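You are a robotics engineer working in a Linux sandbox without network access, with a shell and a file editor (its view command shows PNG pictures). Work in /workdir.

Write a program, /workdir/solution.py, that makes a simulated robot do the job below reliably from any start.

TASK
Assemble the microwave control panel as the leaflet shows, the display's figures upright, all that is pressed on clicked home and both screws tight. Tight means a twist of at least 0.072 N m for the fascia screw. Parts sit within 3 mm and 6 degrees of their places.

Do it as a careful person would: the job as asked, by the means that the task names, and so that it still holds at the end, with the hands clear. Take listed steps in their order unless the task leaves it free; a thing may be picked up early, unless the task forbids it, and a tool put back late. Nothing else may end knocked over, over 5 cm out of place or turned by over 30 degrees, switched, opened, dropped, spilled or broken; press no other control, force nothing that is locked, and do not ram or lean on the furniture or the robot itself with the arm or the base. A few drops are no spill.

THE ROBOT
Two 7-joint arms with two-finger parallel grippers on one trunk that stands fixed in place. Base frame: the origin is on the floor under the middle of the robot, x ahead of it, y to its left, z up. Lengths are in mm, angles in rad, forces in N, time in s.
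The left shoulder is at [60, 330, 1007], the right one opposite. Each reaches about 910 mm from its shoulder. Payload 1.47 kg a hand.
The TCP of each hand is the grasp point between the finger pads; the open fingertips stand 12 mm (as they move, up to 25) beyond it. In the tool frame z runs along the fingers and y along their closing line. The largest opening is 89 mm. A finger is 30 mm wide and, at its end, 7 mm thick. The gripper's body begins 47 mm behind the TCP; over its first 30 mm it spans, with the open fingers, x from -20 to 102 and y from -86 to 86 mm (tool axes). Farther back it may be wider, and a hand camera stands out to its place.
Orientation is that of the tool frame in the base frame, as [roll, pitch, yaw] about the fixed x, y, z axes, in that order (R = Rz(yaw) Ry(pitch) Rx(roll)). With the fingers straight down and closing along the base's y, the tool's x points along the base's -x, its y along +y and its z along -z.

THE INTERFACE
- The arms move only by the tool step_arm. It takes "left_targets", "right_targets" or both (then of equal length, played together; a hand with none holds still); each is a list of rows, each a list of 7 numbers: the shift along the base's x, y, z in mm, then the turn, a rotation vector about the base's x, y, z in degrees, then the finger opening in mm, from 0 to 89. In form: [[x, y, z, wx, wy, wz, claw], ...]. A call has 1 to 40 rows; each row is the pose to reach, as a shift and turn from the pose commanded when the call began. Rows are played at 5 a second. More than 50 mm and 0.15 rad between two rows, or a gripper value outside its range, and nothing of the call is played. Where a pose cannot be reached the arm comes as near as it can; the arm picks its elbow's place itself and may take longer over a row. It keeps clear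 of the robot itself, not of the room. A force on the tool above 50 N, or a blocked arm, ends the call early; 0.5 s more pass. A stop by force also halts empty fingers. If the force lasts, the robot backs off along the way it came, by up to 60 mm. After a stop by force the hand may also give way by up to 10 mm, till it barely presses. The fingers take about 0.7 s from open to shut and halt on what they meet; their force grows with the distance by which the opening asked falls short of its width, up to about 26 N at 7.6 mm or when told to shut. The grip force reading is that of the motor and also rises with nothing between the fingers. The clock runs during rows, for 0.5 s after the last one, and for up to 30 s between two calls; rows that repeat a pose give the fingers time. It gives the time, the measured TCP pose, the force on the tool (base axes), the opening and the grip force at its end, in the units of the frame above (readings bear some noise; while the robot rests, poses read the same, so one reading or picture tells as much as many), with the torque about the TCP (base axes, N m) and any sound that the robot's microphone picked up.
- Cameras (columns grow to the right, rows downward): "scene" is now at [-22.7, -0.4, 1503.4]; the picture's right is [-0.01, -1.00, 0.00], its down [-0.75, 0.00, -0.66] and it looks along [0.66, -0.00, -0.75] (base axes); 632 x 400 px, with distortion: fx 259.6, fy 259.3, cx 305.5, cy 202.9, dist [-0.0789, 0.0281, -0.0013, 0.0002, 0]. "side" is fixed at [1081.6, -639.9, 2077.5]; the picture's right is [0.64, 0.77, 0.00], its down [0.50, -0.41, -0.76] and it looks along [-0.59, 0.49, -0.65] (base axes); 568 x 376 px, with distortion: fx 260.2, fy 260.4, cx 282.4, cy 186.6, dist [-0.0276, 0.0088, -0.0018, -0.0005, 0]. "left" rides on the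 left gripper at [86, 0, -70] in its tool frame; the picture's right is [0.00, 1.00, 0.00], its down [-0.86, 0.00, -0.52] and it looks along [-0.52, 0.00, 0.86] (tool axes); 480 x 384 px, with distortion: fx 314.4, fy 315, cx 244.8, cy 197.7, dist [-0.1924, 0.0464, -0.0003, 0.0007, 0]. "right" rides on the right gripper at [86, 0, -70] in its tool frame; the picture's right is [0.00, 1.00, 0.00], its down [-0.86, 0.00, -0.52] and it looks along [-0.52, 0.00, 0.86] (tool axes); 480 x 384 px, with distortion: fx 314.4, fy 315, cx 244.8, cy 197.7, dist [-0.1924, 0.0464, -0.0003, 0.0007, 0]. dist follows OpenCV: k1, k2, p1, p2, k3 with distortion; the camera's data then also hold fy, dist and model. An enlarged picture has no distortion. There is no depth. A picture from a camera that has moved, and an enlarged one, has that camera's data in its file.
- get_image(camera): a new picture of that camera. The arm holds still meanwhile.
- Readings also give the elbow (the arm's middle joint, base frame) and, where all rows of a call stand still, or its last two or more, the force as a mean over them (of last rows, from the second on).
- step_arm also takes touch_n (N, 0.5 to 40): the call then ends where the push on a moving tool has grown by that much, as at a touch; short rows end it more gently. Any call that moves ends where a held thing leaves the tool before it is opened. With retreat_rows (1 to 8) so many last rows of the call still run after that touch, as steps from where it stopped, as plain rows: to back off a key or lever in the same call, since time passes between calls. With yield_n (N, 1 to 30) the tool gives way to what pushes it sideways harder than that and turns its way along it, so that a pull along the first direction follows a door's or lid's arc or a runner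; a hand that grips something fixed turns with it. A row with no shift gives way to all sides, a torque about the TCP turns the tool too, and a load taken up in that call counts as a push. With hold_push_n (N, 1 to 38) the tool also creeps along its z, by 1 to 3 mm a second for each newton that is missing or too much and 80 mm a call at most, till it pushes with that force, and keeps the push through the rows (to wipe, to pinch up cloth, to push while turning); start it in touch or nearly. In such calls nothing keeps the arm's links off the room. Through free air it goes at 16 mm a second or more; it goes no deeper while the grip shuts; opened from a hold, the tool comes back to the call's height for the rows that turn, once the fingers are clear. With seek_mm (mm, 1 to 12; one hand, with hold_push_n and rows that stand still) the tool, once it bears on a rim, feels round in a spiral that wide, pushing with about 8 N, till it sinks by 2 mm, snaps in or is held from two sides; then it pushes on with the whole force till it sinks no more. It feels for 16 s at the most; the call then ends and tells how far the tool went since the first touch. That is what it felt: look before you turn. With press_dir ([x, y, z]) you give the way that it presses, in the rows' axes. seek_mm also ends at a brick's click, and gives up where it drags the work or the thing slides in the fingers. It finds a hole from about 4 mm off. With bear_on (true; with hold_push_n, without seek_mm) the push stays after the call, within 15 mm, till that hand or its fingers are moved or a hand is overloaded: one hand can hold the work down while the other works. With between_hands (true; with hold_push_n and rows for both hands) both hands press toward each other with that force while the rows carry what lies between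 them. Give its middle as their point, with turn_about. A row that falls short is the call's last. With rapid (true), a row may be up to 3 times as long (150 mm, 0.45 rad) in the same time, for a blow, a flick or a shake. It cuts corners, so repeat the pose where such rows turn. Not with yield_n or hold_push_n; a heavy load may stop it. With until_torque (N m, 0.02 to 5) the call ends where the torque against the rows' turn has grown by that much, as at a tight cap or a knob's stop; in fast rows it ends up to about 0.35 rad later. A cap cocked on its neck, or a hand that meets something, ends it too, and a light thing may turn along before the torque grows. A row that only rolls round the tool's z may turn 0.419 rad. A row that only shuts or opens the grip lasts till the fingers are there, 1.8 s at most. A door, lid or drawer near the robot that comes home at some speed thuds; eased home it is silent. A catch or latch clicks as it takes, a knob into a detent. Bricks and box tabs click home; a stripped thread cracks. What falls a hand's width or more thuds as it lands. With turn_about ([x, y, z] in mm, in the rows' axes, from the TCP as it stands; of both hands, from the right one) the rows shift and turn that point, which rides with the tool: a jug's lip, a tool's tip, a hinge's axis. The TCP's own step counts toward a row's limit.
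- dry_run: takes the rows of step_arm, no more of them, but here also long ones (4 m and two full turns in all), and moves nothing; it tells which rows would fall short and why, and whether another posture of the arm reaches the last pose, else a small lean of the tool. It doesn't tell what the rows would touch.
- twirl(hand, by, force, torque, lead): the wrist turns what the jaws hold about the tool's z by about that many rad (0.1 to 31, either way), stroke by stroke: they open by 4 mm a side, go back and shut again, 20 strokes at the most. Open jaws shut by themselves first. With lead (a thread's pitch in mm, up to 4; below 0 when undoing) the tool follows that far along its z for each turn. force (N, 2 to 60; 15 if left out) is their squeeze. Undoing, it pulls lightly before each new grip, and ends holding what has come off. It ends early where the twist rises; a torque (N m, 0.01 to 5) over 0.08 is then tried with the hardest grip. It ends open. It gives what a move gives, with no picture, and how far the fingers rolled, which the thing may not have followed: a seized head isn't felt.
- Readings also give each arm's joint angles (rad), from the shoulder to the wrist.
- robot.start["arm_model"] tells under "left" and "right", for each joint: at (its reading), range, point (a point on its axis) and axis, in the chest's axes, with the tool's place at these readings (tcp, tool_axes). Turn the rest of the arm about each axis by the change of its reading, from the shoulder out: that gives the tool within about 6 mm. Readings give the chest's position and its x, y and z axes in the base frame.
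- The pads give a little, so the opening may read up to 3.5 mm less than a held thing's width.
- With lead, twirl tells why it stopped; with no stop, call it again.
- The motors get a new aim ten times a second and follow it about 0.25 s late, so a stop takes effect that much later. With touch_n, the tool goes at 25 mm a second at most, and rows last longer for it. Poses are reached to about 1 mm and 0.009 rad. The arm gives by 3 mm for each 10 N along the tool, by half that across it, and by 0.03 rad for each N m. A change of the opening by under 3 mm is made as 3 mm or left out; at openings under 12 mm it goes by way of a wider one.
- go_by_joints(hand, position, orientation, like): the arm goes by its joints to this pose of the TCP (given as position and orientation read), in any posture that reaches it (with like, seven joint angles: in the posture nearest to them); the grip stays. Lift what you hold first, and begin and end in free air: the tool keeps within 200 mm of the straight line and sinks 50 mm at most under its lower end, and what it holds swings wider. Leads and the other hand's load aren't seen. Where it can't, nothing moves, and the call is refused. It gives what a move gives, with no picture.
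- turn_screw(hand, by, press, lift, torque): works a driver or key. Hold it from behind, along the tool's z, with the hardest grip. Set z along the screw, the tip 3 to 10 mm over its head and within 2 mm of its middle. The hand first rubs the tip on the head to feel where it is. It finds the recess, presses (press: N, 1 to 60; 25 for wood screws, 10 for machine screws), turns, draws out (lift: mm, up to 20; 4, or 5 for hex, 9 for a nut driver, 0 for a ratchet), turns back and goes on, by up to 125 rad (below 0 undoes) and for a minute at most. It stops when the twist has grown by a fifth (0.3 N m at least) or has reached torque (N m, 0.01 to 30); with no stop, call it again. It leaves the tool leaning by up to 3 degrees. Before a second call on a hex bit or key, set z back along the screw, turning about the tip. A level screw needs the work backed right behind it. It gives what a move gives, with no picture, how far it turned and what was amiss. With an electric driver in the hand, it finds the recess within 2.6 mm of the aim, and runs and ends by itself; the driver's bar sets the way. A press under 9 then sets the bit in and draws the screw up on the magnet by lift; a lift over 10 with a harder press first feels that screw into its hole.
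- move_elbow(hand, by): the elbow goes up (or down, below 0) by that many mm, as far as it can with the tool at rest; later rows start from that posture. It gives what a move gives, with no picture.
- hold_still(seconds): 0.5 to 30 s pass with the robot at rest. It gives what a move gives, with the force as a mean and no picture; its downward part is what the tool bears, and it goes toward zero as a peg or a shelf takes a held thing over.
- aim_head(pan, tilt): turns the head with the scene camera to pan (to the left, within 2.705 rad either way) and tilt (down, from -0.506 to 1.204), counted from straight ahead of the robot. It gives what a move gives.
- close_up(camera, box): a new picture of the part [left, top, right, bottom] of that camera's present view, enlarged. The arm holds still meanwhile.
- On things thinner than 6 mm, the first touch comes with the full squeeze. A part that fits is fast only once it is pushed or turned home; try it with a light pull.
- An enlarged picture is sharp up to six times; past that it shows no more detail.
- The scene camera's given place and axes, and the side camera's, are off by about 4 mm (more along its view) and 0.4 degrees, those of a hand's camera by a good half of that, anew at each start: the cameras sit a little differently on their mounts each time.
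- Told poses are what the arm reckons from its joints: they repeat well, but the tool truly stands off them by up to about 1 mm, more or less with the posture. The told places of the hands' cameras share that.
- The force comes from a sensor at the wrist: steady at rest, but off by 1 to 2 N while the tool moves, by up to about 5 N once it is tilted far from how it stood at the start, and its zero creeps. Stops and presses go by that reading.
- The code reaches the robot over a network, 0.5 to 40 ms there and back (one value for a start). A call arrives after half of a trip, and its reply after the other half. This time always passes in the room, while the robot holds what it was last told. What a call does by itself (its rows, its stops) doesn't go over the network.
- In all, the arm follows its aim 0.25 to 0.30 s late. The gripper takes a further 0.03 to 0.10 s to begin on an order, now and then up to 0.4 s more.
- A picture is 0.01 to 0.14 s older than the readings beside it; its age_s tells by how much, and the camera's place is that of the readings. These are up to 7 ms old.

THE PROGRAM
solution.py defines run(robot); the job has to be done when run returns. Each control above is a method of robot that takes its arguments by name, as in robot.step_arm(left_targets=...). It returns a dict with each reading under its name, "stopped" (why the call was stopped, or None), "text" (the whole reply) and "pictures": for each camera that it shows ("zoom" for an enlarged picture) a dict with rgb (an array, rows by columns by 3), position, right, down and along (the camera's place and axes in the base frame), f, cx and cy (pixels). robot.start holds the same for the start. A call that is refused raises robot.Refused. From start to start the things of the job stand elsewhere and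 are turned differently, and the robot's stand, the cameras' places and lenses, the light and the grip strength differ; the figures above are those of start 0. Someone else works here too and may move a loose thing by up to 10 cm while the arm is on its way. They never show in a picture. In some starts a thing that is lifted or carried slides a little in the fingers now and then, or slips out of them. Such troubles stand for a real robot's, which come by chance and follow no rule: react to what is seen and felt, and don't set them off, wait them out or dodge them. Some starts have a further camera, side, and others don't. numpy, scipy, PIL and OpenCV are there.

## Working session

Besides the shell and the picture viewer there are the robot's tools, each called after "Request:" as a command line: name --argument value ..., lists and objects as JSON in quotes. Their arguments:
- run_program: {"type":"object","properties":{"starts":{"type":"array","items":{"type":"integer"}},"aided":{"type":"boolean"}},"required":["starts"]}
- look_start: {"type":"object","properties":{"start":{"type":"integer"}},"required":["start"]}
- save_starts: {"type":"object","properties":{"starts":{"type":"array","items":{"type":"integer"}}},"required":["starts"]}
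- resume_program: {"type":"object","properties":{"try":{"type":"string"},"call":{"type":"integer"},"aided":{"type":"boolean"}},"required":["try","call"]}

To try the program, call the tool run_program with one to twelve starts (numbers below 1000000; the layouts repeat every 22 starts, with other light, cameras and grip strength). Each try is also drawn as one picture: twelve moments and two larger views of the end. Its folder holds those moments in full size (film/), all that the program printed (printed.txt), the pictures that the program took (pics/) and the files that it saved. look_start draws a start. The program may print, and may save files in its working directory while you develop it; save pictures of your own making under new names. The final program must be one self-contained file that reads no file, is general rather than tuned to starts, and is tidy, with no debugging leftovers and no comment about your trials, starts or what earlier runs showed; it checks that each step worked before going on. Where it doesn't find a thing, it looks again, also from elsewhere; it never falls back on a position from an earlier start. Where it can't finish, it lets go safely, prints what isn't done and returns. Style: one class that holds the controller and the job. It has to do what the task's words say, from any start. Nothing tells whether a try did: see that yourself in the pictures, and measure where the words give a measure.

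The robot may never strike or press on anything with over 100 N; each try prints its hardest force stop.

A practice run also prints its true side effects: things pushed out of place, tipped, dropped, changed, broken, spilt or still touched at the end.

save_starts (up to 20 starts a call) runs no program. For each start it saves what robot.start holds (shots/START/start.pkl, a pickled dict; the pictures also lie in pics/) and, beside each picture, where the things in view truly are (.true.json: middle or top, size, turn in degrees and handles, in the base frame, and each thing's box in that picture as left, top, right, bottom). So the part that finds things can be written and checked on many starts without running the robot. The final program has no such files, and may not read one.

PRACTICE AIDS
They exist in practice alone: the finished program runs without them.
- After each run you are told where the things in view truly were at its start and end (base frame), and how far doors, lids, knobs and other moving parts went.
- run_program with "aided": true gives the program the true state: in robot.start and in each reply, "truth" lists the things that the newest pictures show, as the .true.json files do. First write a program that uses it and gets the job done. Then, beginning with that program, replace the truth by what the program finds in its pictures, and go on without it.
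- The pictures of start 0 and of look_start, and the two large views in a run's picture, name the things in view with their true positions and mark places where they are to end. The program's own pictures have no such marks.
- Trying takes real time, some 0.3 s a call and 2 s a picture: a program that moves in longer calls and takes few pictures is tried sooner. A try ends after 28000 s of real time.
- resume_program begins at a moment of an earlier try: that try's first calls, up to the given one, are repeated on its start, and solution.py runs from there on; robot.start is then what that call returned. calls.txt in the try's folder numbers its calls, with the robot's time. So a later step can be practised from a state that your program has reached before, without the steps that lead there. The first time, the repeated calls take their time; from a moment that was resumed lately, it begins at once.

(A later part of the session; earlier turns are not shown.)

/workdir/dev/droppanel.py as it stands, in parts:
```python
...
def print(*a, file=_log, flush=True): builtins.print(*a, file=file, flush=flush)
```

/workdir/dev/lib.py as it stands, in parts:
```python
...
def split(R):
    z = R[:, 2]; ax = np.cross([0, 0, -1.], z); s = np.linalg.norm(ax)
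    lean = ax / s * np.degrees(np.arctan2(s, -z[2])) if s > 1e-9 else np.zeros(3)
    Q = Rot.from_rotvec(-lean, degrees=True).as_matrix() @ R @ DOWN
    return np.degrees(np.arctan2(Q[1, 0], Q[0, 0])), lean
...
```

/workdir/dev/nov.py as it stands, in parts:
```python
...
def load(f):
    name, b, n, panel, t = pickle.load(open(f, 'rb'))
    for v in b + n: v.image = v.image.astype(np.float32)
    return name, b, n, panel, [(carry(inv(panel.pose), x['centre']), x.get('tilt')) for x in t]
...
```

```bash
cd /workdir && sed -n 470,950p solution.py
```

```text
                 for angle in np.arange(-count, count + 1) * twist / max(count, 1)]
        score = np.zeros((len(turns), len(offsets)))
        for view, camera, points, along, _ in seen:
            if not len(points):
                continue
            points, along = points[::1 + len(cloud) // 500], along[::1 + len(cloud) // 500]
            zoom = min(1, 1.7 / step * norm(points.mean(0) - camera[:3, 3]) / view.f)
            image = cv2.resize(view.image, None, fx=zoom, fy=zoom, interpolation=cv2.INTER_AREA)
            slope = (cv2.Sobel(image, -1, 1, 0) + 1j * cv2.Sobel(image, -1, 0, 1)) / 8
            field = (slope ** 2).sum(2) / ((abs(slope) ** 2).sum(2) + 12)
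            field = cv2.GaussianBlur(np.dstack([field.real, field.imag]), (0, 0), 0.8)
            for row, turn in zip(score, turns):
                pixels = self.project(view, camera, carry(turn, points))
                way = (self.project(view, camera, carry(turn, points + along)) - pixels) @ (1, 1j)
                way = (way / abs(way)) ** 2
                pixels = self.project(view, camera, (carry(turn, points) + offsets[:, None]).reshape(-1, 3))
                found = self.sample(field, (pixels.reshape(len(offsets), -1, 2) + 0.5) * zoom - 0.5)
                row -= found[..., 0] @ way.real + found[..., 1] @ way.imag
        turn, offset = np.unravel_index(score.argmax(), score.shape)
        return pose @ shift(*offsets[offset]) @ turns[turn]

    def edges(self, view, shape, pose, window):
        """For each visible edge point: how far off the picture's edge lies, and how clear it is."""
        camera, points, along, across = self.visible(view, shape, pose)
        if not len(points):
            return camera, points, across, np.zeros(0), np.zeros(0)
        pixel = norm(points - camera[:3, 3], axis=1).mean() / view.f
        window = max(window, 2.5 * pixel)
        step = max(0.6 * pixel, 0.08)
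        reach = np.arange(-int(window / step) - 2, int(window / step) + 3) * step
        probes = points[:, None] + reach[:, None] * across[:, None]
        profile = sum(self.sample(view.image, self.project(view, camera, probes + side * along[:, None]))
                      for side in (-0.4, 0, 0.4)) / 3
        slope = norm(profile[:, 2:] - profile[:, :-2], axis=2) / (2 * step) * max(pixel, 0.15)
        before, here, after = slope[:, :-2], slope[:, 1:-1], slope[:, 2:]
        peaks = here * ((here >= before) & (here > after))
        index = np.argmax(np.sqrt(peaks) * np.exp(-0.7 * (reach[2:-2] / window) ** 2), 1)
        before, here, after, peaks = (values[np.arange(len(index)), index] for values in (before, here, after, peaks))
        fraction = np.clip(0.5 * (before - after) / np.minimum(before - 2 * here + after, -1e-6), -1, 1)
        return camera, points, across, reach[2:-2][index] + step * fraction, np.clip((peaks - 1) / 3, 0, 1)

    def fit(self, shape, pose, views, slack=FLAT, lens=None, pivot=np.eye(4)):
        """Refines a pose on the pictures' edges, and the camera's own errors if a lens is given.

        Slack tells how far the pose may stray along and about the pivot's axes. Returns the pose and
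        the share of the edges that were found, in the free direction where that share is least.
        """
        spread = np.r_[slack, LENS_SLACK * (lens is not None), [0.15 * (len(views) > 1)] * 3 * len(views)]
        state = np.concatenate([np.zeros(13)] + [view.jolt for view in views])
        for window in (2.5, 1.6, 1, 0.7, 0.7):
            rows, gaps, clear = [], [], []
            for index, view in enumerate(views):
                jolt = slice(13 + 3 * index, 16 + 3 * index)
                view = SimpleNamespace(**vars(view))
                view.camera = view.camera @ motion(state[6:12]) @ shift(*state[jolt])
                view.f *= 1 + state[12]
                trial = pose @ pivot @ motion(state[:6]) @ inv(pivot)
                camera, points, across, gap, strength = self.edges(view, shape, trial, window)
                local, normal = carry(inv(camera), points), across @ camera[:3, :3]
                points, across = carry(inv(pivot), points), across @ pivot[:3, :3]
                row = np.zeros((len(points), len(state)))
                row[:, :13] = np.c_[across, np.radians(np.cross(points, across)), -normal,
                                    -np.radians(np.cross(local, normal)), (normal * local)[:, :2].sum(1)]
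                row[:, jolt] = -normal
                rows.append(row), gaps.append(gap), clear.append(strength)
            rows, gaps, clear = np.vstack(rows), np.concatenate(gaps), np.concatenate(clear)
            if len(gaps) < 12:
                return pose, 0.0
            gaps, scaled = gaps + rows @ state, rows * spread
            for _ in range(3):
                weight = 6 * clear / (1 + ((gaps - rows @ state) / (0.45 * window)) ** 2) ** 2
                normal = scaled.T * weight
                state = spread * np.linalg.solve(normal @ scaled + np.eye(len(state)), normal @ gaps)
        if lens is not None:
            lens += state[6:13]
        angles = np.arange(8 if slack[1] >= slack[0] else 1) * np.pi / 8
        ways = (rows[:, :2] @ [np.cos(angles), np.sin(angles)]) ** 2
        found = clear * (abs(gaps - rows @ state) < 0.45)
        return pose @ pivot @ motion(state[:6]) @ inv(pivot), float((found @ ways / (ways.sum(0) + 1)).min())

    def match(self, shape, pose, views, span=8, twist=0, slack=FLAT):
        return self.fit(shape, self.search(shape, pose, views, span, twist), views, slack, pivot=inv(lie_of(pose)))

    def chart(self, view, height):
        """Names the colour of each cell of a map of the table, seen at this height above it."""
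        pixels = self.project(view, view.camera, np.dstack([MAP, np.full(MAP.shape[:2], TABLE + height)]))
        seen = self.sample(np.ones(view.image.shape[:2], np.float32), pixels) > 0.99
        tone = np.log(self.sample(view.image, pixels) + 4) @ TONE
        tone -= np.median(tone[seen & (abs(MAP - (690, 20)) < (190, 460)).all(2)], 0)
        bare = (seen & (norm(tone, axis=2) < 0.1)).astype(np.float32)[..., None]
        blurred = cv2.blur(np.dstack([tone * bare, bare]), (41, 41))
        tone -= blurred[..., :3] / (blurred[..., 3:] + 0.02)
        samples = np.array([entry[1:] for entry in PALETTE]) * (0.3, 1, 1)
        nearest = (2 * tone @ samples.T - (samples ** 2).sum(1)).argmax(2)
        return np.where(seen, np.array([entry[0] for entry in PALETTE])[nearest], "")

    def candidates(self, view, shape, colours, count):
        """Poses where a patch of the part's size and colours lies on the table, likeliest first."""
        _, _, length, width, _, height = shape[0]
        names = self.chart(view, 0.75 * height)
        inside, ground = np.isin(names, colours).astype(np.float32), (names == "table").astype(np.float32)
        size = int(length / 2 + 12)
        cells = 2.0 * np.stack(np.mgrid[-size:size + 1, -size:size + 1], -1)
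        yaws = np.arange(-180, 0, min(10, 450 / length)) if width else [-90]
        scores = []
        for yaw in yaws:
            local = cells @ spin(z=yaw)[:2, :2]
            outside = (abs(local) - (length, width)).max(2) if width else norm(local, axis=2) - length
            core, rim = outside < -1, (outside > 2 + 0.15 * height) & (outside < 7 + 0.15 * height)
            scores.append(cv2.filter2D(inside, -1, core / core.sum())
                          * cv2.filter2D(0.5 * (1 - inside + ground), -1, rim / rim.sum()))
        peaks, poses = np.max(scores, 0), []
        while len(poses) < count and peaks.max() > 0.3:
            cell = np.unravel_index(peaks.argmax(), peaks.shape)
            yaw = yaws[np.argmax([score[cell] for score in scores])]
            poses.append(shift(*MAP[cell], TABLE) @ spin(z=yaw))
            peaks[norm(MAP - MAP[cell], axis=2) < length + 10] = 0
        return poses

    def silhouette(self, view, shape, poses):
        """The one of the poses that, once shifted over the table, best covers a grey patch, and how well."""
        tone = np.log(cv2.GaussianBlur(view.image, (0, 0), 1.5) + 4) @ TONE
        _, red, blue = np.moveaxis(tone - np.percentile(tone, 70, (0, 1)), 2, 0)
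        grey, fits = np.float32(np.clip(-10 * red - 0.4, 0, 1) * (blue > -0.45)), []
        for pose in poses:
            mask, camera = np.zeros_like(grey), inv(pose) @ view.camera
            for block in shape:
                pixels = self.project(view, camera, self.outline([block], camera[:3, 3])[0])
                cv2.fillConvexPoly(mask, cv2.convexHull(np.int32(pixels)), 1)
            if not 0 < mask.sum() == mask[1:-1, 1:-1].sum():
                return pose, 0
            left, top, width, height = cv2.boundingRect(cv2.dilate(np.uint8(mask), np.ones((31, 31))))
            misfit, _, corner, _ = cv2.minMaxLoc(
                cv2.matchTemplate(grey, mask[top:top + height, left:left + width], cv2.TM_SQDIFF))
            pixel = self.project(view, view.camera, pose[:3, 3]) + corner - (left, top)
            ray, drop = view.camera[:3, :3] @ np.r_[pixel - view.centre, view.f], (pose - view.camera)[:3, 3]
            fits.append((shift(*ray * drop[2] / ray[2] - drop) @ pose, max(0, 1 - misfit / mask.sum())))
        return best(fits)

    def legibility(self, view, pose):
        """How well the display's face shows its figures upright, if it lies in this pose."""
        text = cv2.putText(np.zeros((120, 400), np.uint8), "12:00", (10, 100), cv2.FONT_HERSHEY_SIMPLEX, 4, 255, 12)
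        left, top, width, height = cv2.boundingRect(text)
        text = cv2.resize(text[top:top + height, left:left + width], (76, 22), interpolation=cv2.INTER_AREA)
        v, u = np.mgrid[11:-11.1:-0.5, -26:26.1:0.5]
        cells = carry(pose, np.dstack([u, v, np.full(u.shape, SHAPES["display"][0][5])]))
        face = self.sample(view.image, self.project(view, view.camera, cells))[..., 1:].mean(2)
        face, text = (ink - cv2.GaussianBlur(ink, (0, 0), 4) for ink in (face, np.float32(np.pad(text, 3))))
        return cv2.matchTemplate(face, text, cv2.TM_CCOEFF_NORMED).max()

    def peg_brightness(self, views, pose):
        """How bright the pictures are around the dark housing's light pegs, if it lies in this pose."""
        spots = carry(pose, [[(u + a, v + b, top) for a, b in product(range(-5, 6), repeat=2)]
                             for u, v, _, _, _, top in PEGS])
        return sum(self.sample(view.image, self.project(view, view.camera, spots)).max() for view in views)

    # Finding

    def overlook(self, hand, x, y):
        """A picture of the table around a place on it."""
        self.travel(hand, self.facing(hand, np.array([x, y, TABLE]), 480, LOOKING_DOWN))
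        if hand not in self.held:
            self.grip(hand, 89)
        return self.look(hand)

    def find(self, part, least=FOUND):
        """Looks for a part from one lookout after another, and maps the free room around it."""
        inspect = self.inspect_long if part.shape[0][2] > 100 else self.inspect_small
        inspect = self.inspect_screw if part.name == "screw" else inspect
        count = 8 if self.may_have_fallen(part.name) else 3
        for hand, x, y in sorted(LOOKOUTS[:3], key=lambda spot: abs(spot[2] - 300 * part.side)) + LOOKOUTS[3:]:
            overview, lookout = self.overlook(hand, x, y), self.aim[hand]
            guesses = self.candidates(overview, part.shape, part.colours, 2 * count)
            if part.name not in ("housing", "board"):
                guesses = [guess for guess in guesses if not self.covers(self.panel, guess)]
            for guess in part.hints + guesses[:count]:
                self.swing(hand, lookout)
                pose, quality = inspect(hand, part, shift(z=part.stands) @ guess)
                if quality > least:
                    part.pose, part.room = pose, self.room(overview, part.shape, self.middle(part, pose))
                    return part
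        raise RuntimeError(f"the {part.name} is nowhere to be seen")

    def inspect_long(self, hand, part, guess):
        """The pose of a long part near a guess, from three close pictures, and how well it fits. One that was
        seen before has not turned round, and a board that has fallen may lie aslant on something."""
        _, _, length, _, _, height = part.shape[0]
        views = [self.look(hand, carry(guess, (u * length, 0, height)), 62) for u in (-0.8, 0, 0.8)]
        slack = (20, 20, 4, 0, 0, 20)
        pose, _ = best(self.match(part.shape, guess @ turn, views, 22, 3, slack) for turn in EITHER_WAY)
        turns = EITHER_WAY
        if part.pose is not None:
            turns = [max(turns, key=lambda turn: (pose @ turn)[:3, 0] @ part.pose[:3, 0])]
        elif part.name == "housing":
            turns = [max(turns, key=lambda turn: self.peg_brightness(views, pose @ turn))]
        if part.name == "board" and self.may_have_fallen("board"):
            part.slack = ASLANT
            rolls = [turn @ spin(x=roll) for turn, roll in product(turns, range(-28, 29, 7))]
            slopes = [shift(u, 0, z) @ spin(y=pitch) for u, z, pitch in product((-26, 0, 26), (0, 10), (-6, 0, 6))]
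            for trials in (rolls, slopes):
                pose, quality = best(self.match(part.shape, pose @ trial, views, 12, 1, ASLANT) for trial in trials)
            return pose, quality
        pose, quality = best(self.match(part.shape, shift(z=height) @ pose @ turn, views, 4, 0.5, slack)
                             for turn, height in product(turns, (0, -5, 5)))
        return shift(z=guess[2, 3] - pose[2, 3]) @ pose, quality

    def inspect_small(self, hand, part, guess):
        """The pose of a small part near a guess, and how well it fits. One that may have fallen can lie any
        way, so it is also looked at closely from two sides."""
        _, _, length, _, _, height = part.shape[0]
        fallen = part.socket and self.may_have_fallen(part.name)
        part.view = self.look(hand, carry(guess, (0, 0, height / 2)), 25 + 0.9 * length)
        pose, quality = self.recognise(part, guess, [part.view], fallen)
        if not fallen:
            return pose, quality
        if quality < 0.4:
            return pose, 0
        focus, views = self.middle(part, pose)[:3, 3], []
        for turn in (-35, 35):
            self.swing(hand, self.facing(hand, focus, 250, spin(z=turn) @ spin(x=180)))
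            views.append(self.look(hand, focus, 18 + length))
            views[-1].blockers.append((self.panel.shape, self.panel.pose))
        pose, quality = self.recognise(part, shift(*(focus - guess[:3, 3])[:2]) @ guess, views, fallen)
        return pose, quality - 0.15

    def recognise(self, part, guess, views, fallen):
        """The pose of a small part that fits the pictures best, and how well."""
        _, _, _, width, _, height = part.shape[0]

        def lying(lie):
            length, _, level = self.halves(part, lie)
            twist = 14 if length > 20 else 45 * bool(width or lie is not UPRIGHT)
            return best(self.match(part.shape, guess @ spin(z=turn) @ shift(z=level) @ lie @ shift(z=-height / 2),
                                   views, 11, twist, ON_TABLE) for turn in ((0,) if length > 20 else (0, 90)))

        pose, quality = standing = lying(UPRIGHT)
        if part.name == "display" and quality > FOUND:
            pose, legibility = standing = best((pose @ turn, self.legibility(views[0], pose @ turn))
                                               for turn in EITHER_WAY)
            if legibility > FOUND:
                return pose, quality
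        if not fallen:
            return standing
        flipped = pose @ shift(z=height) @ ON_TOP
        if self.fit([(0, 0, *part.socket, 0, 0)], flipped, views, (0.5, 0.5, 0, 0, 0, 0))[1] > 0.5:
            standing = flipped, quality
        return best([standing, lying(ON_SIDE), lying(ON_END)])

    def inspect_screw(self, hand, screw, guess):
        """The pose of a fallen screw near a guess, on its block or on the table, and how well it fits."""
        view = self.look(hand, guess[:3, 3], 45)
        lies = [UPRIGHT, shift(z=17.2) @ ON_TOP] + [spin(z=turn) @ FALLEN_SCREW for turn in range(0, 360, 5)]
        for level in (screw.block.shape[0][5], 0):
            place = shift(*guess[:2, 3], TABLE + level)
            pose, quality = self.silhouette(view, SHAPES["screw's core"], [place @ lie for lie in lies])
            if self.covers(screw.block, self.middle(screw, pose)):
                break
        u, v, _ = carry(inv(screw.block.pose), pose[:3, 3])
        in_hole = lie_of(pose) is not ON_RIM and np.hypot(abs(u) - BLOCK_HOLES[1], v) < 7
        return pose, 0 if in_hole or self.covers(self.panel, pose) else quality ** 2

    def watch(self, focus):
        """Two pictures of the whole panel, from the right and from the left."""
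        views = []
        for lean in (18, -18):
            self.travel("left", self.facing("left", focus, 420, spin(x=lean) @ LOOKING_DOWN))
            self.grip("left", 89)
            views.append(self.look("left", focus, 170))
        return views

    def novelty(self, before, now, panel, size):
        """How much of the picture differs around each cell near the panel, between two views from one place."""
        old, new = np.log(before.image + 20), np.log(now.image + 20)
        new -= np.median(new - old, (0, 1))
        old, new = np.minimum(old, new.max((0, 1))), np.minimum(new, old.max((0, 1)))
        excess = norm(new - np.clip(new, cv2.erode(old, None), cv2.dilate(old, None)), axis=2)
        changed = cv2.GaussianBlur(np.clip(excess / 0.15 - 0.3, 0, 1), (0, 0), 0.6 * size)
        return np.array([self.sample(changed, self.project(now, inv(panel) @ now.camera, layer)) for layer in CELLS])

    def newcomer(self, part, before, views, panel):
        """The rough pose of a part that is new in the pictures and lies on the panel or leans on it, or None."""
        length, width, _ = self.halves(part, UPRIGHT)
        score = np.prod([self.novelty(*pair, panel, width) for pair in zip(before, views)], 0)
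        score[score > 0.05] *= self.clearance(self.panel.shape, CELLS[score > 0.05]) > 0
        while score.max() > 0.14:
            patches, _ = ndimage.label(score > 0.4 * score.max())
            patch = patches == patches.flat[score.argmax()]
            cells, weights = CELLS[patch], score[patch]
            middle = np.average(cells, 0, weights)
            if (abs(middle[:2]) < np.add(self.panel.shape[0][2:4], (3, length - 2))).all():
                axis = np.angle(weights @ ((cells - middle) @ (1, 1j, 0)) ** 2, deg=True) / 2
                column = np.linspace(middle, middle * (1, 1, 0), 100)
                foot = column[np.argmax(np.r_[self.clearance(self.panel.shape, column[:-1]), 0] < 0.3)]
                return panel @ shift(*foot) @ spin(z=axis)
            score[:, ndimage.binary_dilation(patch.any(0), iterations=int(width))] = 0
        return None

    def leaning_pose(self, part, guess, views):
        """The level pose that has the middle and the direction of a long part that lies aslant near a guess."""
        half = shift(z=part.shape[0][5] / 2)
        trials = [guess @ shift(z=lift) @ spin(z=yaw) @ half @ spin(y=pitch) @ inv(half)
                  for lift, yaw, pitch in product((0, 8, 16), (-30, 0, 30), (-24, 0, 24))]
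        pose = best(self.match(part.shape, trial, views, 12, 15, LEANING) for trial in trials)[0] @ half
        return shift(*pose[:3, 3]) @ spin(z=np.angle(complex(*pose[:2, 0]), deg=True)) @ inv(half)

    def find_on_panel(self, name, focus, before):
        """The part, if the panel has stayed in place since it was watched and the part has fallen onto it."""
        part, views = new_part(name), self.watch(focus)
        old, panel = (self.match(self.panel.shape, self.panel.pose, pair)[0] for pair in (before, views))
        guess = self.newcomer(part, before, views, panel)
        if guess is None or norm(change(old, panel) * (1, 1, 0, 0, 0, 3)) > 1.5:
            return None
        for view in views:
            view.blockers.append((self.panel.shape, panel))
        part.pose, quality = self.inspect_small("left", part, guess)
        middle = carry(inv(panel), [self.middle(part, part.pose)[:3, 3]])
        if quality < FAINT or self.clearance(self.panel.shape, middle)[0] < -1:
            part.pose = self.leaning_pose(part, guess, views) if name == "display" else guess
        part.room = self.room(self.overlook(*LOOKOUTS[1]), part.shape, part.pose)
        return part

    def may_have_fallen(self, name):
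        return name in self.fallen or self.failures > 1

    @staticmethod
    def halves(part, lie):
        """Half the length, width and height of a part that lies this way."""
        _, _, length, width, _, height = part.shape[0]
        return abs(lie[:3, :3]) @ (length, width or length, height / 2)

    @staticmethod
    def middle(part, pose):
        """The level frame in the middle of a part, however it lies."""
        return pose @ shift(z=part.shape[0][5] / 2) @ inv(lie_of(pose))

    def find_screw(self):
        """Finds the block, and a screw that has fallen or else one that stands in it."""
        block, screw = self.find(new_part("block")), new_part("screw")
        if self.may_have_fallen("screw"):
            screw.block, screw.hints = block, [block.pose]
            with suppress(RuntimeError):
                return self.find(screw)
        block.view.blockers.append((block.shape, block.pose))
        places = {u: block.pose @ shift(u, 0, screw.stands) for u in BLOCK_HOLES}
        u = max(places, key=lambda u: self.match(screw.shape, places[u], [block.view], 1, 0, (1, 1, 0, 0, 0, 0))[1])
        screw.pose, screw.room, screw.support = places[u], block.room, placed(block.shape, -u, 0, -screw.stands)
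        return screw

    @staticmethod
    def covers(part, pose):
        return (abs(carry(inv(part.pose), pose[:3, 3])[:2]) < part.shape[0][2:4]).all()

    def room(self, view, shape, pose):
        """How far each cell of the map is from anything but bare table and this part."""
        _, _, length, width, _, height = shape[0]
        local = (MAP - pose[:2, 3]) @ pose[:2, :2]
        outside = (abs(local) - (length, width)).max(2) if width else norm(local, axis=2) - length
        free = (self.chart(view, 12) == "table") | (outside < 3 + 0.3 * height)
        return 2 * cv2.distanceTransform(cv2.medianBlur(free.astype(np.uint8), 3), cv2.DIST_L2, 5)

    def locate(self, hand, shape, pose, hover, spots, radius, slack=FLAT):
        """Measures a thing around some spots on it, from two sides, on the way to the hovering pose."""
        self.swing(hand, hover @ spin(z=np.copysign(70, self.twist(hand, hover))))
        views = [self.look(hand, focus, radius) for focus in carry(pose, spots)]
        if self.glide(hand, hover):
            raise RuntimeError("the hand did not get to its place")
        views += [self.look(hand, focus, radius) for focus in carry(pose, spots)]
        twist = 3 * bool(shape[0][3])
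        pose, quality = best(self.match(shape, shift(z=height) @ pose, views, 8, twist, slack)
                             for height in (0, -2.5, 2.5))
        if quality < 0.4 or self.fit(shape, pose, views[len(spots):], NUDGE)[1] < 0.25:
            raise RuntimeError("it is not where it was seen")
        return pose

    def calibrate(self, hand):
        """Learns how the hand's camera sits by looking at the housing's end from many sides."""
        side, views = SIDE[hand], []
        focus = carry(self.panel.pose, (-145 * side, 0, 25))
        for yaw, lean, distance in ((-90, (0, 0), 125), (0, (0, -25), 135), (0, (25 * side, 0), 135),
                                    (90, (0, 0), 125), (70, (0, 0), 230), (-70, (0, 0), 230)):
            self.travel(hand, shift(*focus) @ spin(*lean) @ spin(z=yaw) @ spin(x=180) @ shift(z=-distance))
            views.append(self.look(hand, focus, 46))
        pose = self.search(self.panel.shape, self.panel.pose, views, 10, 3)
        for view in views:
            view.jolt = (pose - self.search(self.panel.shape, pose, [view], 7, 0))[:3, 3] @ view.camera[:3, :3]
        lens = self.lens[hand].copy()
        pose, quality = self.fit(self.panel.shape, pose, views, FLAT, lens)
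        if quality < 0.62:
            raise RuntimeError(f"the {hand} camera's pictures of the housing do not agree")
        self.lens[hand], self.panel.pose = lens, pose

    # Planning a grip

    @staticmethod
    def fingertips(opening):
        """How far the fingertips stand beyond the grasp point."""
        return np.interp(opening, (0, 12, 20, 30, 45, 60, 75, 89), (24.2, 24.8, 25, 24.8, 23.3, 21.2, 17.5, 12))

    def finger_points(self, span, play):
        """Points on the lower fingers, in the tool's frame, opened by this much on each side."""
        return np.array([(x * min(1, 0.87 + back / 45), end * (span / 2 + y * (play + (7 if back < 10 else 14))),
                          self.fingertips(span) - back)
                         for x in np.linspace(-15, 15, 9) for y in (0, 0.25, 0.5, 0.75, 1) for end in ENDS
                         for back in (0, 5, 10, 15, 21, 28, 36)])

    @staticmethod
    def clearance(shape, points):
        """The distance from each point to the nearest of the shape's blocks."""
        least = np.full(len(points), 50.0)
        for u, v, length, width, low, high in shape:
            flat = points[:, :2] - (u, v)
            flat = abs(flat) - (length, width) if width else norm(flat, axis=1)[:, None] - length
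            gaps = np.c_[flat, np.maximum(low - points[:, 2], points[:, 2] - high)]
            least = np.minimum(least, norm(np.maximum(gaps, 0), axis=1) + np.minimum(gaps.max(1), 0))
        return least

    def crowding(self, part, tool, span):
        """A cost for how near the open fingers come to the panel and to the other things around a part."""
        points, on_panel = carry(tool, self.finger_points(span, 5)), self.covers(self.panel, part.pose)
        room = 6 if on_panel else self.sample(part.room, (points[None, :, 1::-1] - MAP[0, 0, ::-1]) / 2)
        gap = self.clearance(self.panel.shape if on_panel else PANEL_HULL, carry(inv(self.panel.pose), points)).min()
        return 40 * np.clip(1 - room / 6, 0, 1).mean() + 2 * np.clip(2 - gap, 0, 4) ** 2

    def grips(self, handle, floor):
        """All ways to hold a block, as (cost, tool's pose in the part's frame, width), cheapest first."""
        u, v, length, width, low, high = handle
        ways = []
        for turn, tilt, offset in product(range(0, 360, 90 if width else 15), range(0, 46, 4), (0, 4, 8)):
            span = 2 * (width if width and turn % 180 else length)
            height = floor + 13 * np.sin(np.radians(tilt))
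            if height - offset * np.tan(np.radians(tilt)) < 0.6 * (high - low) - 2.2:
                tip = shift(u, v, low) @ spin(z=turn) @ shift(0, offset, height) @ spin(x=tilt)
                ways.append((0.15 * (tilt + offset), tip @ FINGERS_DOWN @ shift(z=-self.fingertips(span)), span))
        return sorted(ways, key=lambda way: way[0])

    def plan(self, part, goal):
        """The best hand and grip for taking the part to the goal, by the first handle that allows it, or None."""
        return next(filter(None, (self.plan_by(handle, part, goal) for handle in part.handles)), None)

    def plan_by(self, handle, part, goal):
        chosen, least = None, np.inf
        rest = [block for block in part.shape if block != handle] if part.name == "board" else []
        for (cost, grip, span), hand in product(self.grips(handle, part.floor), SIDE):
            if cost >= least:
                break
            if not self.reachable(hand, goal @ grip):
                continue
            fingers = carry(grip, self.finger_points(span, 3))
            gap = min(self.clearance(rest, fingers).min(),
                      self.clearance(self.panel.shape, carry(inv(self.panel.pose) @ goal, fingers)).min())
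            cost += max(0, 2.5 - gap) ** 2 + abs(self.twist(hand, goal @ grip)) / 60
            if gap < 0 or cost >= least:
                continue
            for turn in range(0, 360, part.symmetry):
                tool = part.pose @ spin(z=turn) @ grip
                if self.reachable(hand, tool):
                    total = cost + self.crowding(part, tool, span) + abs(self.twist(hand, tool)) / 60
                    if total < least:
                        chosen, least = SimpleNamespace(hand=hand, grip=grip, span=span, turn=spin(z=turn)), total
        return chosen

    def leaning(self, tilt, offset, span):
        """The hand's pose with the fingers just clear of the table, over the middle of a part's foot."""
        tip = shift(0, offset, 2 + 13 * np.sin(np.radians(tilt))) @ spin(x=tilt)
        return tip @ FINGERS_DOWN @ shift(z=-self.fingertips(span))

    def plan_from_above(self, part, step, offsets):
        """The best hand and grip for taking a small part from above, however it lies. The grips differ by
        turns of a step, unless the part stands on a round face."""
        *spans, height = 2 * self.halves(part, lie_of(part.pose))
        foot, ways = self.middle(part, part.pose) @ shift(z=-height / 2), []
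        turns = range(0, 360, 15 if np.isclose(*spans) else step)
        for hand, turn, offset, tilt in product(SIDE, turns, offsets, (0, 8, 16, 24)):
            span = spans[turn // 90 % 2]
            lean = self.leaning(tilt, offset, span)
            tool = foot @ spin(z=turn) @ lean
            if self.reachable(hand, tool):
                plan = SimpleNamespace(hand=hand, grip=inv(part.pose) @ tool, span=span, turn=UPRIGHT, lean=lean)
                cost = self.crowding(part, tool, span) + (2 * tilt + abs(offset) + span) / 12
                ways.append((cost + abs(self.twist(hand, tool)) / 60, plan))
        if not ways:
```

```bash
cd /workdir && sed -n 950,1405p solution.py
```

```text
        if not ways:
            raise RuntimeError(f"no hand reaches the fallen {part.name}")
        return min(ways, key=lambda way: way[0])[1]

    def plan_press(self, shape, seat):
        """The best hand, and its pose in the panel's frame, for pressing on the part that was added last."""
        top, others, ways = shift(*seat) @ shift(z=shape[-1][5]), self.panel.shape[:-len(shape)], []
        for hand, turn, tilt in product(SIDE, range(0, 360, 30), range(0, 46, 5)):
            pose = top @ spin(z=turn) @ spin(x=tilt) @ FINGERS_DOWN @ shift(13 * bool(tilt), 0, -self.fingertips(0))
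            tool = self.panel.pose @ pose
            if self.reachable(hand, tool):
                gap = self.clearance(others, carry(pose, self.finger_points(0, 0))).min()
                detour = norm(change(self.aim[hand], tool)[:3]) / 1000 + abs(self.twist(hand, tool)) / 60
                ways.append((0.15 * tilt + max(0, 6 - gap) ** 2 + detour, hand, pose))
        if not ways:
            raise RuntimeError("no hand reaches the part")
        return min(ways, key=lambda way: way[0])[1:]

    # Handling a part with one hand

    def pick(self, part, plan):
        hand = plan.hand
        self.park(OTHER[hand])
        self.grip(hand, plan.span + 10)
        hover, height = shift(z=45) @ part.pose @ plan.turn @ plan.grip, part.pose[2, 3]
        part.pose = self.locate(hand, part.shape + part.support, part.pose, hover, [(0, 0, 12)],
                                22 + 0.7 * part.shape[0][2], part.slack) @ plan.turn
        goal = shift(z=max(0, height - 0.5 - part.pose[2, 3])) @ part.pose @ plan.grip
        above = shift(z=40) @ goal
        if part.name == "screw" and lie_of(part.pose) is not UPRIGHT:
            self.lower(hand, goal, 6)
        elif self.play({hand: self.way(self.aim[hand], above, 10) + self.way(above, goal, 5)}, touch_n=4):
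            raise RuntimeError(f"the fingers met something over the {part.name}")
        self.take(hand, part, plan, 2.5)
        self.measure_held(hand, carried=False)
        self.rise(hand, 45)

    def take(self, hand, part, plan, tolerance):
        """Shuts the fingers, which have to halt within a tolerance of the planned width."""
        if abs(self.grip(hand, 0) - plan.span) > tolerance:
            self.grip(hand, plan.span + 10)
            raise RuntimeError(f"the fingers did not get the {part.name}")
        part.in_hand, part.span = inv(self.pose(hand)) @ part.pose, self.state[hand + "_opening"]
        part.in_hand[1, 3] = inv(plan.grip)[1, 3]
        self.held[hand] = part

    def measure_held(self, hand, carried):
        """Measures how the part sits in the fingers: shutting shifts it along their pads, and while
        it is carried it may slide down."""
        part = self.held[hand]
        _, _, size, _, _, height = part.shape[0]
        view = self.look(hand, carry(self.pose(hand) @ part.in_hand, (0, 0, height / 2)), 14 + 0.8 * size)
        view.blockers.pop()
        pads = inv(part.in_hand) @ shift(z=18)
        pivot = shift(*pads[:3, 3]) @ spin(z=np.degrees(np.arctan2(-pads[0, 1], pads[1, 1])))
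        slack = (0.4, 0.3, 3, 0.3, 2, 0.5) if carried else (2, 0.3, 0.5, 0.3, 2, 0.5)
        guesses = [view.tool @ part.in_hand @ shift(z=-slide) for slide in range(0, 9 if carried else 1, 2)]
        pose, quality = best(self.fit(part.shape, guess, [view], slack, pivot=pivot) for guess in guesses)
        if quality < 0.3:
            raise RuntimeError(f"the {part.name} does not sit right in the fingers")
        part.in_hand = inv(view.tool) @ pose

    def release(self, hand):
        self.grip(hand, self.held.pop(hand).span + 6)
        self.rise(hand, 36)

    def lower(self, hand, goal, start=14):
        """Lets the hand down onto the goal till it bears, which it must not do above the start height."""
        over, near = shift(z=self.aim[hand][2, 3] - goal[2, 3]) @ goal, shift(z=start) @ goal
        if self.play({hand: self.way(self.aim[hand], over, 10) + self.way(over, near, 5)}, touch_n=4):
            raise RuntimeError(f"the {hand} hand met something on its way down")
        self.glide(hand, shift(z=-5) @ goal, 1.5, touch_n=3)

    def set_down(self, hand, place, start=14):
        goal = place @ inv(self.held[hand].in_hand)
        self.travel(hand, goal)
        self.glide(hand, shift(z=45) @ goal, 15)
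        self.lower(hand, goal, start)
        self.release(hand)

    @staticmethod
    def free_place(part, y):
        """A pose on the near side of the table with room around it."""
        cost = norm((MAP - (540, y)) * (3, 0.5), axis=2) - 10 * np.minimum(part.room, 32 + min(30, part.shape[0][2]))
        return shift(*MAP[np.unravel_index(cost.argmin(), cost.shape)], TABLE) @ spin(z=-90)

    def tip(self, part):
        """Takes a fallen part from above and sets it down with the hand leaning far over, onto its next side."""
        plan = self.plan_from_above(part, 180, (4,))
        self.pick(part, plan)
        place = self.free_place(part, 150 * SIDE[plan.hand])
        self.set_down(plan.hand, place @ self.leaning(70, 4, plan.span) @ part.in_hand)

    def dislodge(self, part):
        """Takes a part that is hemmed in or lies aslant, as deep as the fingers get, and lays it in a free place.
        What they get must be wider than the panel's shafts and stems."""
        plan = self.plan_from_above(part, 90, (-15, -10, 0, 10, 15))
        hand, tool = plan.hand, part.pose @ plan.grip
        self.travel(hand, tool)
        self.grip(hand, plan.span + 10)
        self.glide(hand, shift(z=45) @ tool)
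        self.glide(hand, tool, 1.5, touch_n=3)
        self.rise(hand, 0.7)
        self.take(hand, part, plan, min(10, plan.span - 7.2))
        self.rise(hand, 45)
        part.pose = self.free_place(part, 150 * SIDE[hand]) @ plan.lean @ inv(plan.grip)
        self.set_down(hand, part.pose, 35)

    def retrieve(self, screw, hand):
        """Takes a lying screw by its head with the hand nearly level, which needs it at the table's near edge and
        pointing away. If it is not, lays it there, turned as far toward that as the wrist allows."""
        span, place = 2 * screw.shape[0][2], self.free_place(screw, 150 * SIDE[hand])
        fingers, ways = FINGERS_DOWN @ shift(z=-self.fingertips(span)), []
        level = shift(0, 11, 10.8) @ fingers

        def askew(pose):
            return abs(SIDE[hand] * self.twist(hand, pose @ level) - 32)

        if (abs(screw.pose - place @ FALLEN_SCREW)[:2, 3] < (25, 120)).all() and askew(screw.pose) < 22:
            return self.pick(screw, SimpleNamespace(hand=hand, grip=level, span=span, turn=UPRIGHT))
        goals = [place @ spin(z=yaw) @ FALLEN_SCREW for yaw in range(0, 360, 15)]
        leans = ((0, 0), (10, 0), (-10, 0), (0, 10), (0, -10))
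        for helper, lean, turn, offset in product(SIDE, leans, EITHER_WAY, (0, -8, 8)):
            grip = inv(FALLEN_SCREW) @ shift(y=offset) @ spin(*lean) @ turn @ fingers
            if self.reachable(helper, screw.pose @ grip):
                cost = abs(offset) / 8 + 5 * norm(lean) + self.crowding(screw, screw.pose @ grip, span)
                ways += [(cost + askew(goal), helper, grip, goal)
                         for goal in goals if self.reachable(helper, goal @ grip)]
        if not ways:
            raise RuntimeError("no hand reaches the fallen screw")
        _, helper, grip, goal = min(ways, key=lambda way: way[0])
        self.pick(screw, SimpleNamespace(hand=helper, grip=grip, span=span, turn=UPRIGHT))
        self.set_down(helper, goal)

    def free_up(self, name, seat):
        """Watches the panel before the first try. Later tries bring the part into the open if it has fallen onto
        the panel, or if it could not be taken where it lies. One of them looks on the table alone."""
        focus, part = carry(self.panel.pose, (0, 0, 25)), None
        if seat not in self.watched:
            self.watched[seat] = focus, self.watch(focus)
        elif self.may_have_fallen(name) and self.failures != 4:
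            part = self.find_on_panel(name, *self.watched[seat])
        if part is None and KINDS[name]["socket"] and self.failures in (2, 4):
            part = self.find(new_part(name), FAINT)
        if part is not None:
            self.dislodge(part)

    def fetch(self, name, seat):
        """Picks a part up so that it can be fitted. If need be it is first freed, stood up or brought nearer."""
        if name != "board":
            self.free_up(name, seat)
        for _ in range(6):
            part = self.find_screw() if name == "screw" else self.find(new_part(name))
            if lie_of(part.pose) is ON_RIM:
                self.retrieve(part, "left" if seat[0] < 0 else "right")
            elif lie_of(part.pose) is not UPRIGHT:
                self.tip(part)
            elif plan := self.plan(part, self.panel.pose @ shift(*seat)):
                self.pick(part, plan)
            elif not part.stands and (plan := self.plan(part, self.free_place(part, 0))):
                self.pick(part, plan)
                self.set_down(plan.hand, self.free_place(part, 0))
            else:
                break
            if self.held:
                return
        raise RuntimeError(f"no hand can bring the {name} to its seat")

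    def sight(self, hand, hover, *spots):
        """Measures the panel around some spots on it, on the way to a pose in the panel's frame."""
        self.panel.pose = self.locate(hand, self.panel.shape, self.panel.pose, self.panel.pose @ hover, spots, 50)

    def confirm(self, hand, seat):
        """Makes sure that the panel has not been moved since it was measured."""
        view = self.look(hand, carry(self.panel.pose, seat), 100)
        if self.fit(self.panel.shape, self.panel.pose, [view], NUDGE)[1] < 0.25:
            raise RuntimeError("the panel is no longer under the hand")

    # Handling the fascia between both hands

    def approach_end(self, hand, fascia):
        """Measures an end of the fascia and of its seat, and brings the shut hand down beside the former."""
        side, seat = SIDE[hand], shift(*FASCIA_SEAT)
        for roll, lean in sorted(product(range(8, 47, 2), (20, 28, 36)), key=lambda pair: pair[0] + 2 * pair[1]):
            grip = (shift(-179 * side, 0, 13) @ spin(x=roll) @ spin(y=-lean * side) @ FINGERS_DOWN
                    @ shift(0, -7 * side, -self.fingertips(0)))
            if all(self.stretch(hand, shift(z=height) @ pose @ grip) < REACH - 12
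                   for pose in (fascia.pose, self.panel.pose @ seat) for height in (0, 65)):
                break
        else:
            raise RuntimeError("the fascia is out of reach")
        spot = (-140 * side, 0, 25)
        self.grip(hand, 0)
        self.sight(hand, shift(z=55) @ seat @ grip, spot)
        rest = self.locate(hand, fascia.shape, fascia.pose, shift(z=50) @ fascia.pose @ grip, [spot], 50)
        if self.glide(hand, rest @ grip, 5, touch_n=4):
            raise RuntimeError("a hand met something beside the fascia")
        return SimpleNamespace(grip=grip, spot=spot, rest=rest, seat=self.panel.pose @ seat, free=self.force(hand))

    def haul(self, ends, place, height, step=15):
        """Moves the fascia to a height over its "rest" or its "seat", each hand by its own reckoning."""
        spans = {hand: (self.aim[hand] @ inv(end.grip), shift(z=height) @ getattr(end, place))
                 for hand, end in ends.items()}
        count = max(len(self.way(*span, step)) for span in spans.values())
        if self.play({hand: [pose @ ends[hand].grip for pose in self.way(*span, step, count)]
                      for hand, span in spans.items()}):
            raise RuntimeError("the hands stopped with the fascia")

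    def squeeze(self, ends):
        """The force with which the hands press on the fascia's ends."""
        return np.mean([-SIDE[hand] * (self.force(hand) - end.free) @ (self.aim[hand] @ inv(end.grip))[:3, 0]
                        for hand, end in ends.items()])

    def close_in(self, ends, distance):
        paths = {}
        for hand, end in ends.items():
            grip = shift(distance * SIDE[hand]) @ end.grip
            paths[hand], end.grip = self.way(self.aim[hand], self.aim[hand] @ inv(end.grip) @ grip, 50, 3), grip
        self.play(paths)

    def sink(self, ends, place, start):
        """Lets the fascia down from a height till it bears. Returns the height of its higher end."""
        self.haul(ends, place, start, 6)
        free, level = sum(self.force(hand)[2] for hand in ends), {hand: self.pose(hand)[2, 3] for hand in ends}
        for height in range(start - 4, -10, -4):
            self.haul(ends, place, height)
            if sum(self.force(hand)[2] for hand in ends) - free > 10:
                break
        return start + max(self.pose(hand)[2, 3] - level[hand] for hand in ends)

    def align_fascia(self, ends, fascia):
        """Measures both ends of the carried fascia, and of the housing under them."""
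        for hand, end in ends.items():
            pose = self.aim[hand] @ inv(end.grip)
            view = self.look(hand, carry(pose, end.spot), 62)
            pose, quality = self.match(fascia.shape, pose, [view], 6, 1, (3, 3, 0.4, 0.5, 0.2, 0.5))
            if quality < 0.4:
                raise RuntimeError("the fascia does not sit right between the hands")
            end.grip = inv(pose) @ self.aim[hand]
            view.blockers.append((fascia.shape, pose))
            under = end.seat @ inv(shift(*FASCIA_SEAT))
            under, quality = self.match(self.panel.shape, under, [view], 4, 0, (2, 2, 0, 0, 0, 0.1))
            if quality < 0.25:
                raise RuntimeError("the housing is not where it was seen")
            end.seat = under @ shift(*FASCIA_SEAT)

    # The steps

    def add(self, name, seat):
        self.filled.add(seat)
        self.panel.shape = self.panel.shape + placed(KINDS[name]["shape"], *seat)
        if name in ("board", "fascia"):
            self.panel.colours += KINDS[name]["colours"]

    def remove(self, name, seat):
        """Notes that the part that was added last has fallen off again."""
        self.filled.remove(seat)
        self.panel.shape = self.panel.shape[:-len(KINDS[name]["shape"])]
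        self.fallen.add(name)

    def survey(self):
        self.find(self.panel)
        for hand in ("right", "left"):
            self.calibrate(hand)

    def insert(self, seat):
        """Sets a part into its seat or onto its peg, feeling for it if it does not go in at once."""
        name = self.names[seat]
        if not self.held:
            self.fetch(name, seat)
        (hand, part), = self.held.items()
        if name == "board":
            hover = shift(z=125) @ inv(part.in_hand)
            more_upright = np.r_[0, 0, 0, 30 * np.cross(hover[:3, 2], DOWN)]
            self.sight(hand, moved(hover, more_upright), *SCREW_SEATS.values())
        else:
            self.sight(hand, shift(*seat[:2], max(64, seat[2] + 25)) @ inv(part.in_hand), seat)
        self.measure_held(hand, carried=True)
        goal, self.clicked = self.panel.pose @ shift(*seat) @ inv(part.in_hand), False
        self.lower(hand, goal)
        if name != "board":
            self.confirm(hand, seat)
        stuck = False
        for _ in range(4):
            if stuck:
                self.play({hand: [self.aim[hand]] * 2}, hold_push_n=5, seek_mm=3, press_dir=DOWN)
            before = self.pose(hand)[2, 3]
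            self.push(hand, part.push)
            after, aside = self.pose(hand)[2, 3], norm(change(goal, self.pose(hand))[:2])
            if self.clicked or aside < 8 and -6 < after - goal[2, 3] < part.within:
                break
            stuck = before - after < 2
        else:
            raise RuntimeError(f"the {name} does not go into its seat")
        self.release(hand)
        self.add(name, seat)

    def click_on(self, seat):
        """Sets a part on and, unless it clicks at once, presses it home with shut fingers."""
        if seat not in self.filled:
            self.insert(seat)
        if self.clicked:
            return
        name = self.names[seat]
        hand, pose = self.plan_press(KINDS[name]["shape"], seat)
        self.park(OTHER[hand])
        self.grip(hand, 0)
        self.sight(hand, shift(z=35) @ pose, seat)
        self.lower(hand, self.panel.pose @ pose, 7)
        if change(self.panel.pose @ pose, self.pose(hand))[2] < -3.7:
            self.confirm(hand, seat)
            self.remove(name, seat)
            raise RuntimeError(f"the {name} is not on its seat")
        self.press(hand)
        self.rise(hand, 20)
        if not self.clicked:
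            raise RuntimeError(f"the {name} did not click")

    def fit_fascia(self):
        """Takes the fascia by its ends between both shut hands and lowers it over the housing."""
        fascia = self.find(new_part("fascia"))
        self.park("right")
        ends = {hand: self.approach_end(hand, fascia) for hand in SIDE}
        closed = 0
        while self.squeeze(ends) < 14 and closed < 36:
            self.close_in(ends, 3)
            closed += 3
        for hand, end in ends.items():
            end.grip = inv(end.rest) @ self.aim[hand]
        try:
            if self.squeeze(ends) < 14:
                raise RuntimeError("the hands did not get the fascia")
            self.haul(ends, "rest", 68)
            for _ in range(TRIES):
                self.haul(ends, "seat", 54)
                self.align_fascia(ends, fascia)
                if abs(self.sink(ends, "seat", 32)) < 3:
                    return self.add("fascia", FASCIA_SEAT)
            raise RuntimeError("the fascia does not go over the housing")
        except RuntimeError:
            self.haul(ends, "seat", 56)
            self.haul(ends, "rest", 68)
            self.sink(ends, "rest", 8)
            raise
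        finally:
            self.close_in(ends, -closed)
            for hand in ends:
                self.rise(hand, 50)

    def tighten(self, hand):
        """Runs a screw down between the fingers, then turns it tight under the pressed fingertips."""
        spot = (SCREW_SEATS[hand][0], 0, FASCIA_TOP)
        face = shift(*spot) @ FINGERS_DOWN @ shift(z=-self.fingertips(16))
        self.park(OTHER[hand])
        self.grip(hand, 16)
        self.sight(hand, shift(z=40) @ face, spot)
        self.lower(hand, self.panel.pose @ face, 6)
        centre = self.aim[hand] @ spin(z=self.twist(hand, self.aim[hand]))
        for _ in range(2 * SCREW_TURNS):
            self.roll(hand, centre, -90)
            got = abs(self.grip(hand, 0) - 2 * SHAPES["screw"][0][2]) < 2.5
            self.roll(hand, centre, 90)
            self.grip(hand, 16)
            if not got:
                raise RuntimeError("the fingers did not get the screw's head")
        self.roll(hand, centre, -60)
        self.rise(hand, 12)
        self.grip(hand, 0)
        above, resisted = self.aim[hand], []
        for torque in (TIGHT, TIGHT) + (1.5 * TIGHT,) * 3:
            self.glide(hand, shift(z=-14) @ above, 1.5, touch_n=3)
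            path = [self.aim[hand] @ spin(z=max(0, angle)) for angle in range(-7, 31)]
            resisted.append(self.play({hand: path}, hold_push_n=37, press_dir=self.downward(hand), until_torque=torque))
            self.ease(hand)
            self.rise(hand, 10)
            self.glide(hand, above)
        self.rise(hand, 20)
        if not any(resisted):
            raise RuntimeError("the screw does not get tight")

    def read_legend(self):
        """Learns which button belongs where from the coloured bars on the fascia. As the bars look alike in
        outline, the whole panel is measured first."""
        spot = (STEMS[2], 11.1, FASCIA_TOP)
        focus = carry(self.find(self.panel).pose, spot)
        self.travel("right", self.facing("right", focus, 260, LOOKING_DOWN))
        self.grip("right", 89)
        view = self.look("right", focus, 62)
        pose, quality = self.match(self.panel.shape, self.panel.pose, [view])
        if quality < 0.4:
            raise RuntimeError("the panel is not where it was seen")
        bars = carry(pose, [[(u + along, *spot[1:]) for along in range(-5, 6)] for u in STEMS])
        tones = np.log(self.sample(view.image, self.project(view, view.camera, bars)).mean(1) + 4) @ TONE
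        hues = np.array([next(entry[2:] for entry in PALETTE if entry[0] == colour) for colour in BUTTONS])
        for seat, index in zip(BUTTON_SEATS, linear_sum_assignment(tones[:, 1:] @ hues.T, maximize=True)[1]):
            self.names[seat] = BUTTONS[index] + " button"

    def steps(self):
        """The leaflet's steps in their order, as (what, action, its arguments)."""
        yield "find the housing", self.survey
        yield "lay the board in", self.insert, BOARD_SEAT
        for seat, name in BOARD_PARTS.items():
            yield f"click a {name} on", self.click_on, seat
        yield "fit the fascia", self.fit_fascia
        for side, seat in SCREW_SEATS.items():
            yield f"set the {side} screw in", self.insert, seat
        for side in SCREW_SEATS:
            yield f"tighten the {side} screw", self.tighten, side
        yield "read the buttons' colours", self.read_legend
        for number, seat in enumerate(BUTTON_SEATS, 1):
            yield f"click button {number} on", self.click_on, seat
        for number, seat in enumerate(KNOB_SEATS, 1):
            yield f"click knob {number} on", self.click_on, seat

    def lift_hands(self):
        """Takes the hands up, and notes whether a part has slipped out of them."""
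        for hand in SIDE:
            self.glide(hand, self.overhead(hand, self.aim[hand]), 15)
            if hand in self.held and self.state[hand + "_opening"] < 2:
                self.fallen.add(self.held.pop(hand).name)

    def put_back(self):
        for hand, part in list(self.held.items()):
            self.set_down(hand, part.pose)

    def attempt(self, what, action, *arguments):
        """Tries a step several times, with the panel found anew. Returns whether it worked."""
        self.failures = 0
        while self.failures < TRIES:
            try:
                if self.failures:
                    self.lift_hands()
                    if self.failures % 2 == 0 or any(lie_of(part.pose) is not UPRIGHT for part in self.held.values()):
                        self.put_back()
                    self.find(self.panel)
                action(*arguments)
                return True
            except self.troubles as error:
                self.failures += 1
                print(f"Try {self.failures} to {what} failed: {error}.")
        return False

    def run(self):
        steps = list(self.steps())
        while steps and self.attempt(*steps[0]):
            steps.pop(0)
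        for action in (self.lift_hands, self.put_back, lambda: self.park("left"), lambda: self.park("right")):
            try:
                action()
            except self.troubles as error:
                print(f"While leaving: {error}.")
        print("Not done: " + ", ".join(step[0] for step in steps) + "." if steps else "The panel is assembled.")


def run(robot):
    PanelAssembler(robot).run()
```

```bash
cd /workdir && cat > /tmp/endm3.py <<'E'
import sys,glob,re,os,json
import numpy as np
from PIL import Image, ImageDraw
run=sys.argv[1]; starts=sys.argv[2:]
rows=[]
for s in starts:
    fs=sorted(glob.glob(f'runs/{run}_start{s}/pics/*_zoom.png'),key=lambda f:int(os.path.basename(f).split('_')[0]))
    sel=[]
    for f in fs:
        j=json.load(open(f[:-4]+'.json'))
        p=np.array(j['position']);a=np.array(j['along'])
        h=p+a*(760-p[2])/a[2]
        n=int(os.path.basename(f).split('_')[0])
        if abs(h[0]-570)<12 and abs(h[1]-30)<25 and p[2]>1100 and 250<n<620: sel.append(f)
    print(s,[os.path.basename(f) for f in sel])
E
python3 /tmp/endm3.py 110 227 229; sed -n 1,25p dev/pc.py
```

```text
227 ['327_zoom.png', '328_zoom.png', '329_zoom.png', '330_zoom.png']
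229 ['293_zoom.png', '294_zoom.png', '295_zoom.png', '296_zoom.png', '396_zoom.png', '397_zoom.png', '398_zoom.png', '399_zoom.png']
import glob,cv2,numpy as np,sys
def pics(run,lo,hi):
    calls=[int(l.split()[0]) for l in open(f'runs/{run}/calls.txt') if 'close_up' in l]
    fs=sorted(glob.glob(f'runs/{run}/pics/*_zoom.png'),key=lambda f:int(f.split('/')[-1].split('_')[0])); ims=[]
    for c,f in zip(calls,fs):
        if lo<=c<=hi:
            im=cv2.resize(cv2.imread(f),(300,240)); cv2.putText(im,f'{run[-2:]}:{c}',(5,20),0,0.6,(0,255,255),2); ims.append(im)
    return ims
if __name__=='__main__':
    ims=[]
    for a in sys.argv[1:]:
        r,lo,hi=a.split(':'); ims+=pics(r,int(lo),int(hi))
        while len(ims)%6: ims.append(0*ims[0])
    cv2.imwrite('/tmp/m.png',np.vstack([np.hstack(ims[i:i+6]) for i in range(0,len(ims),6)]))
```

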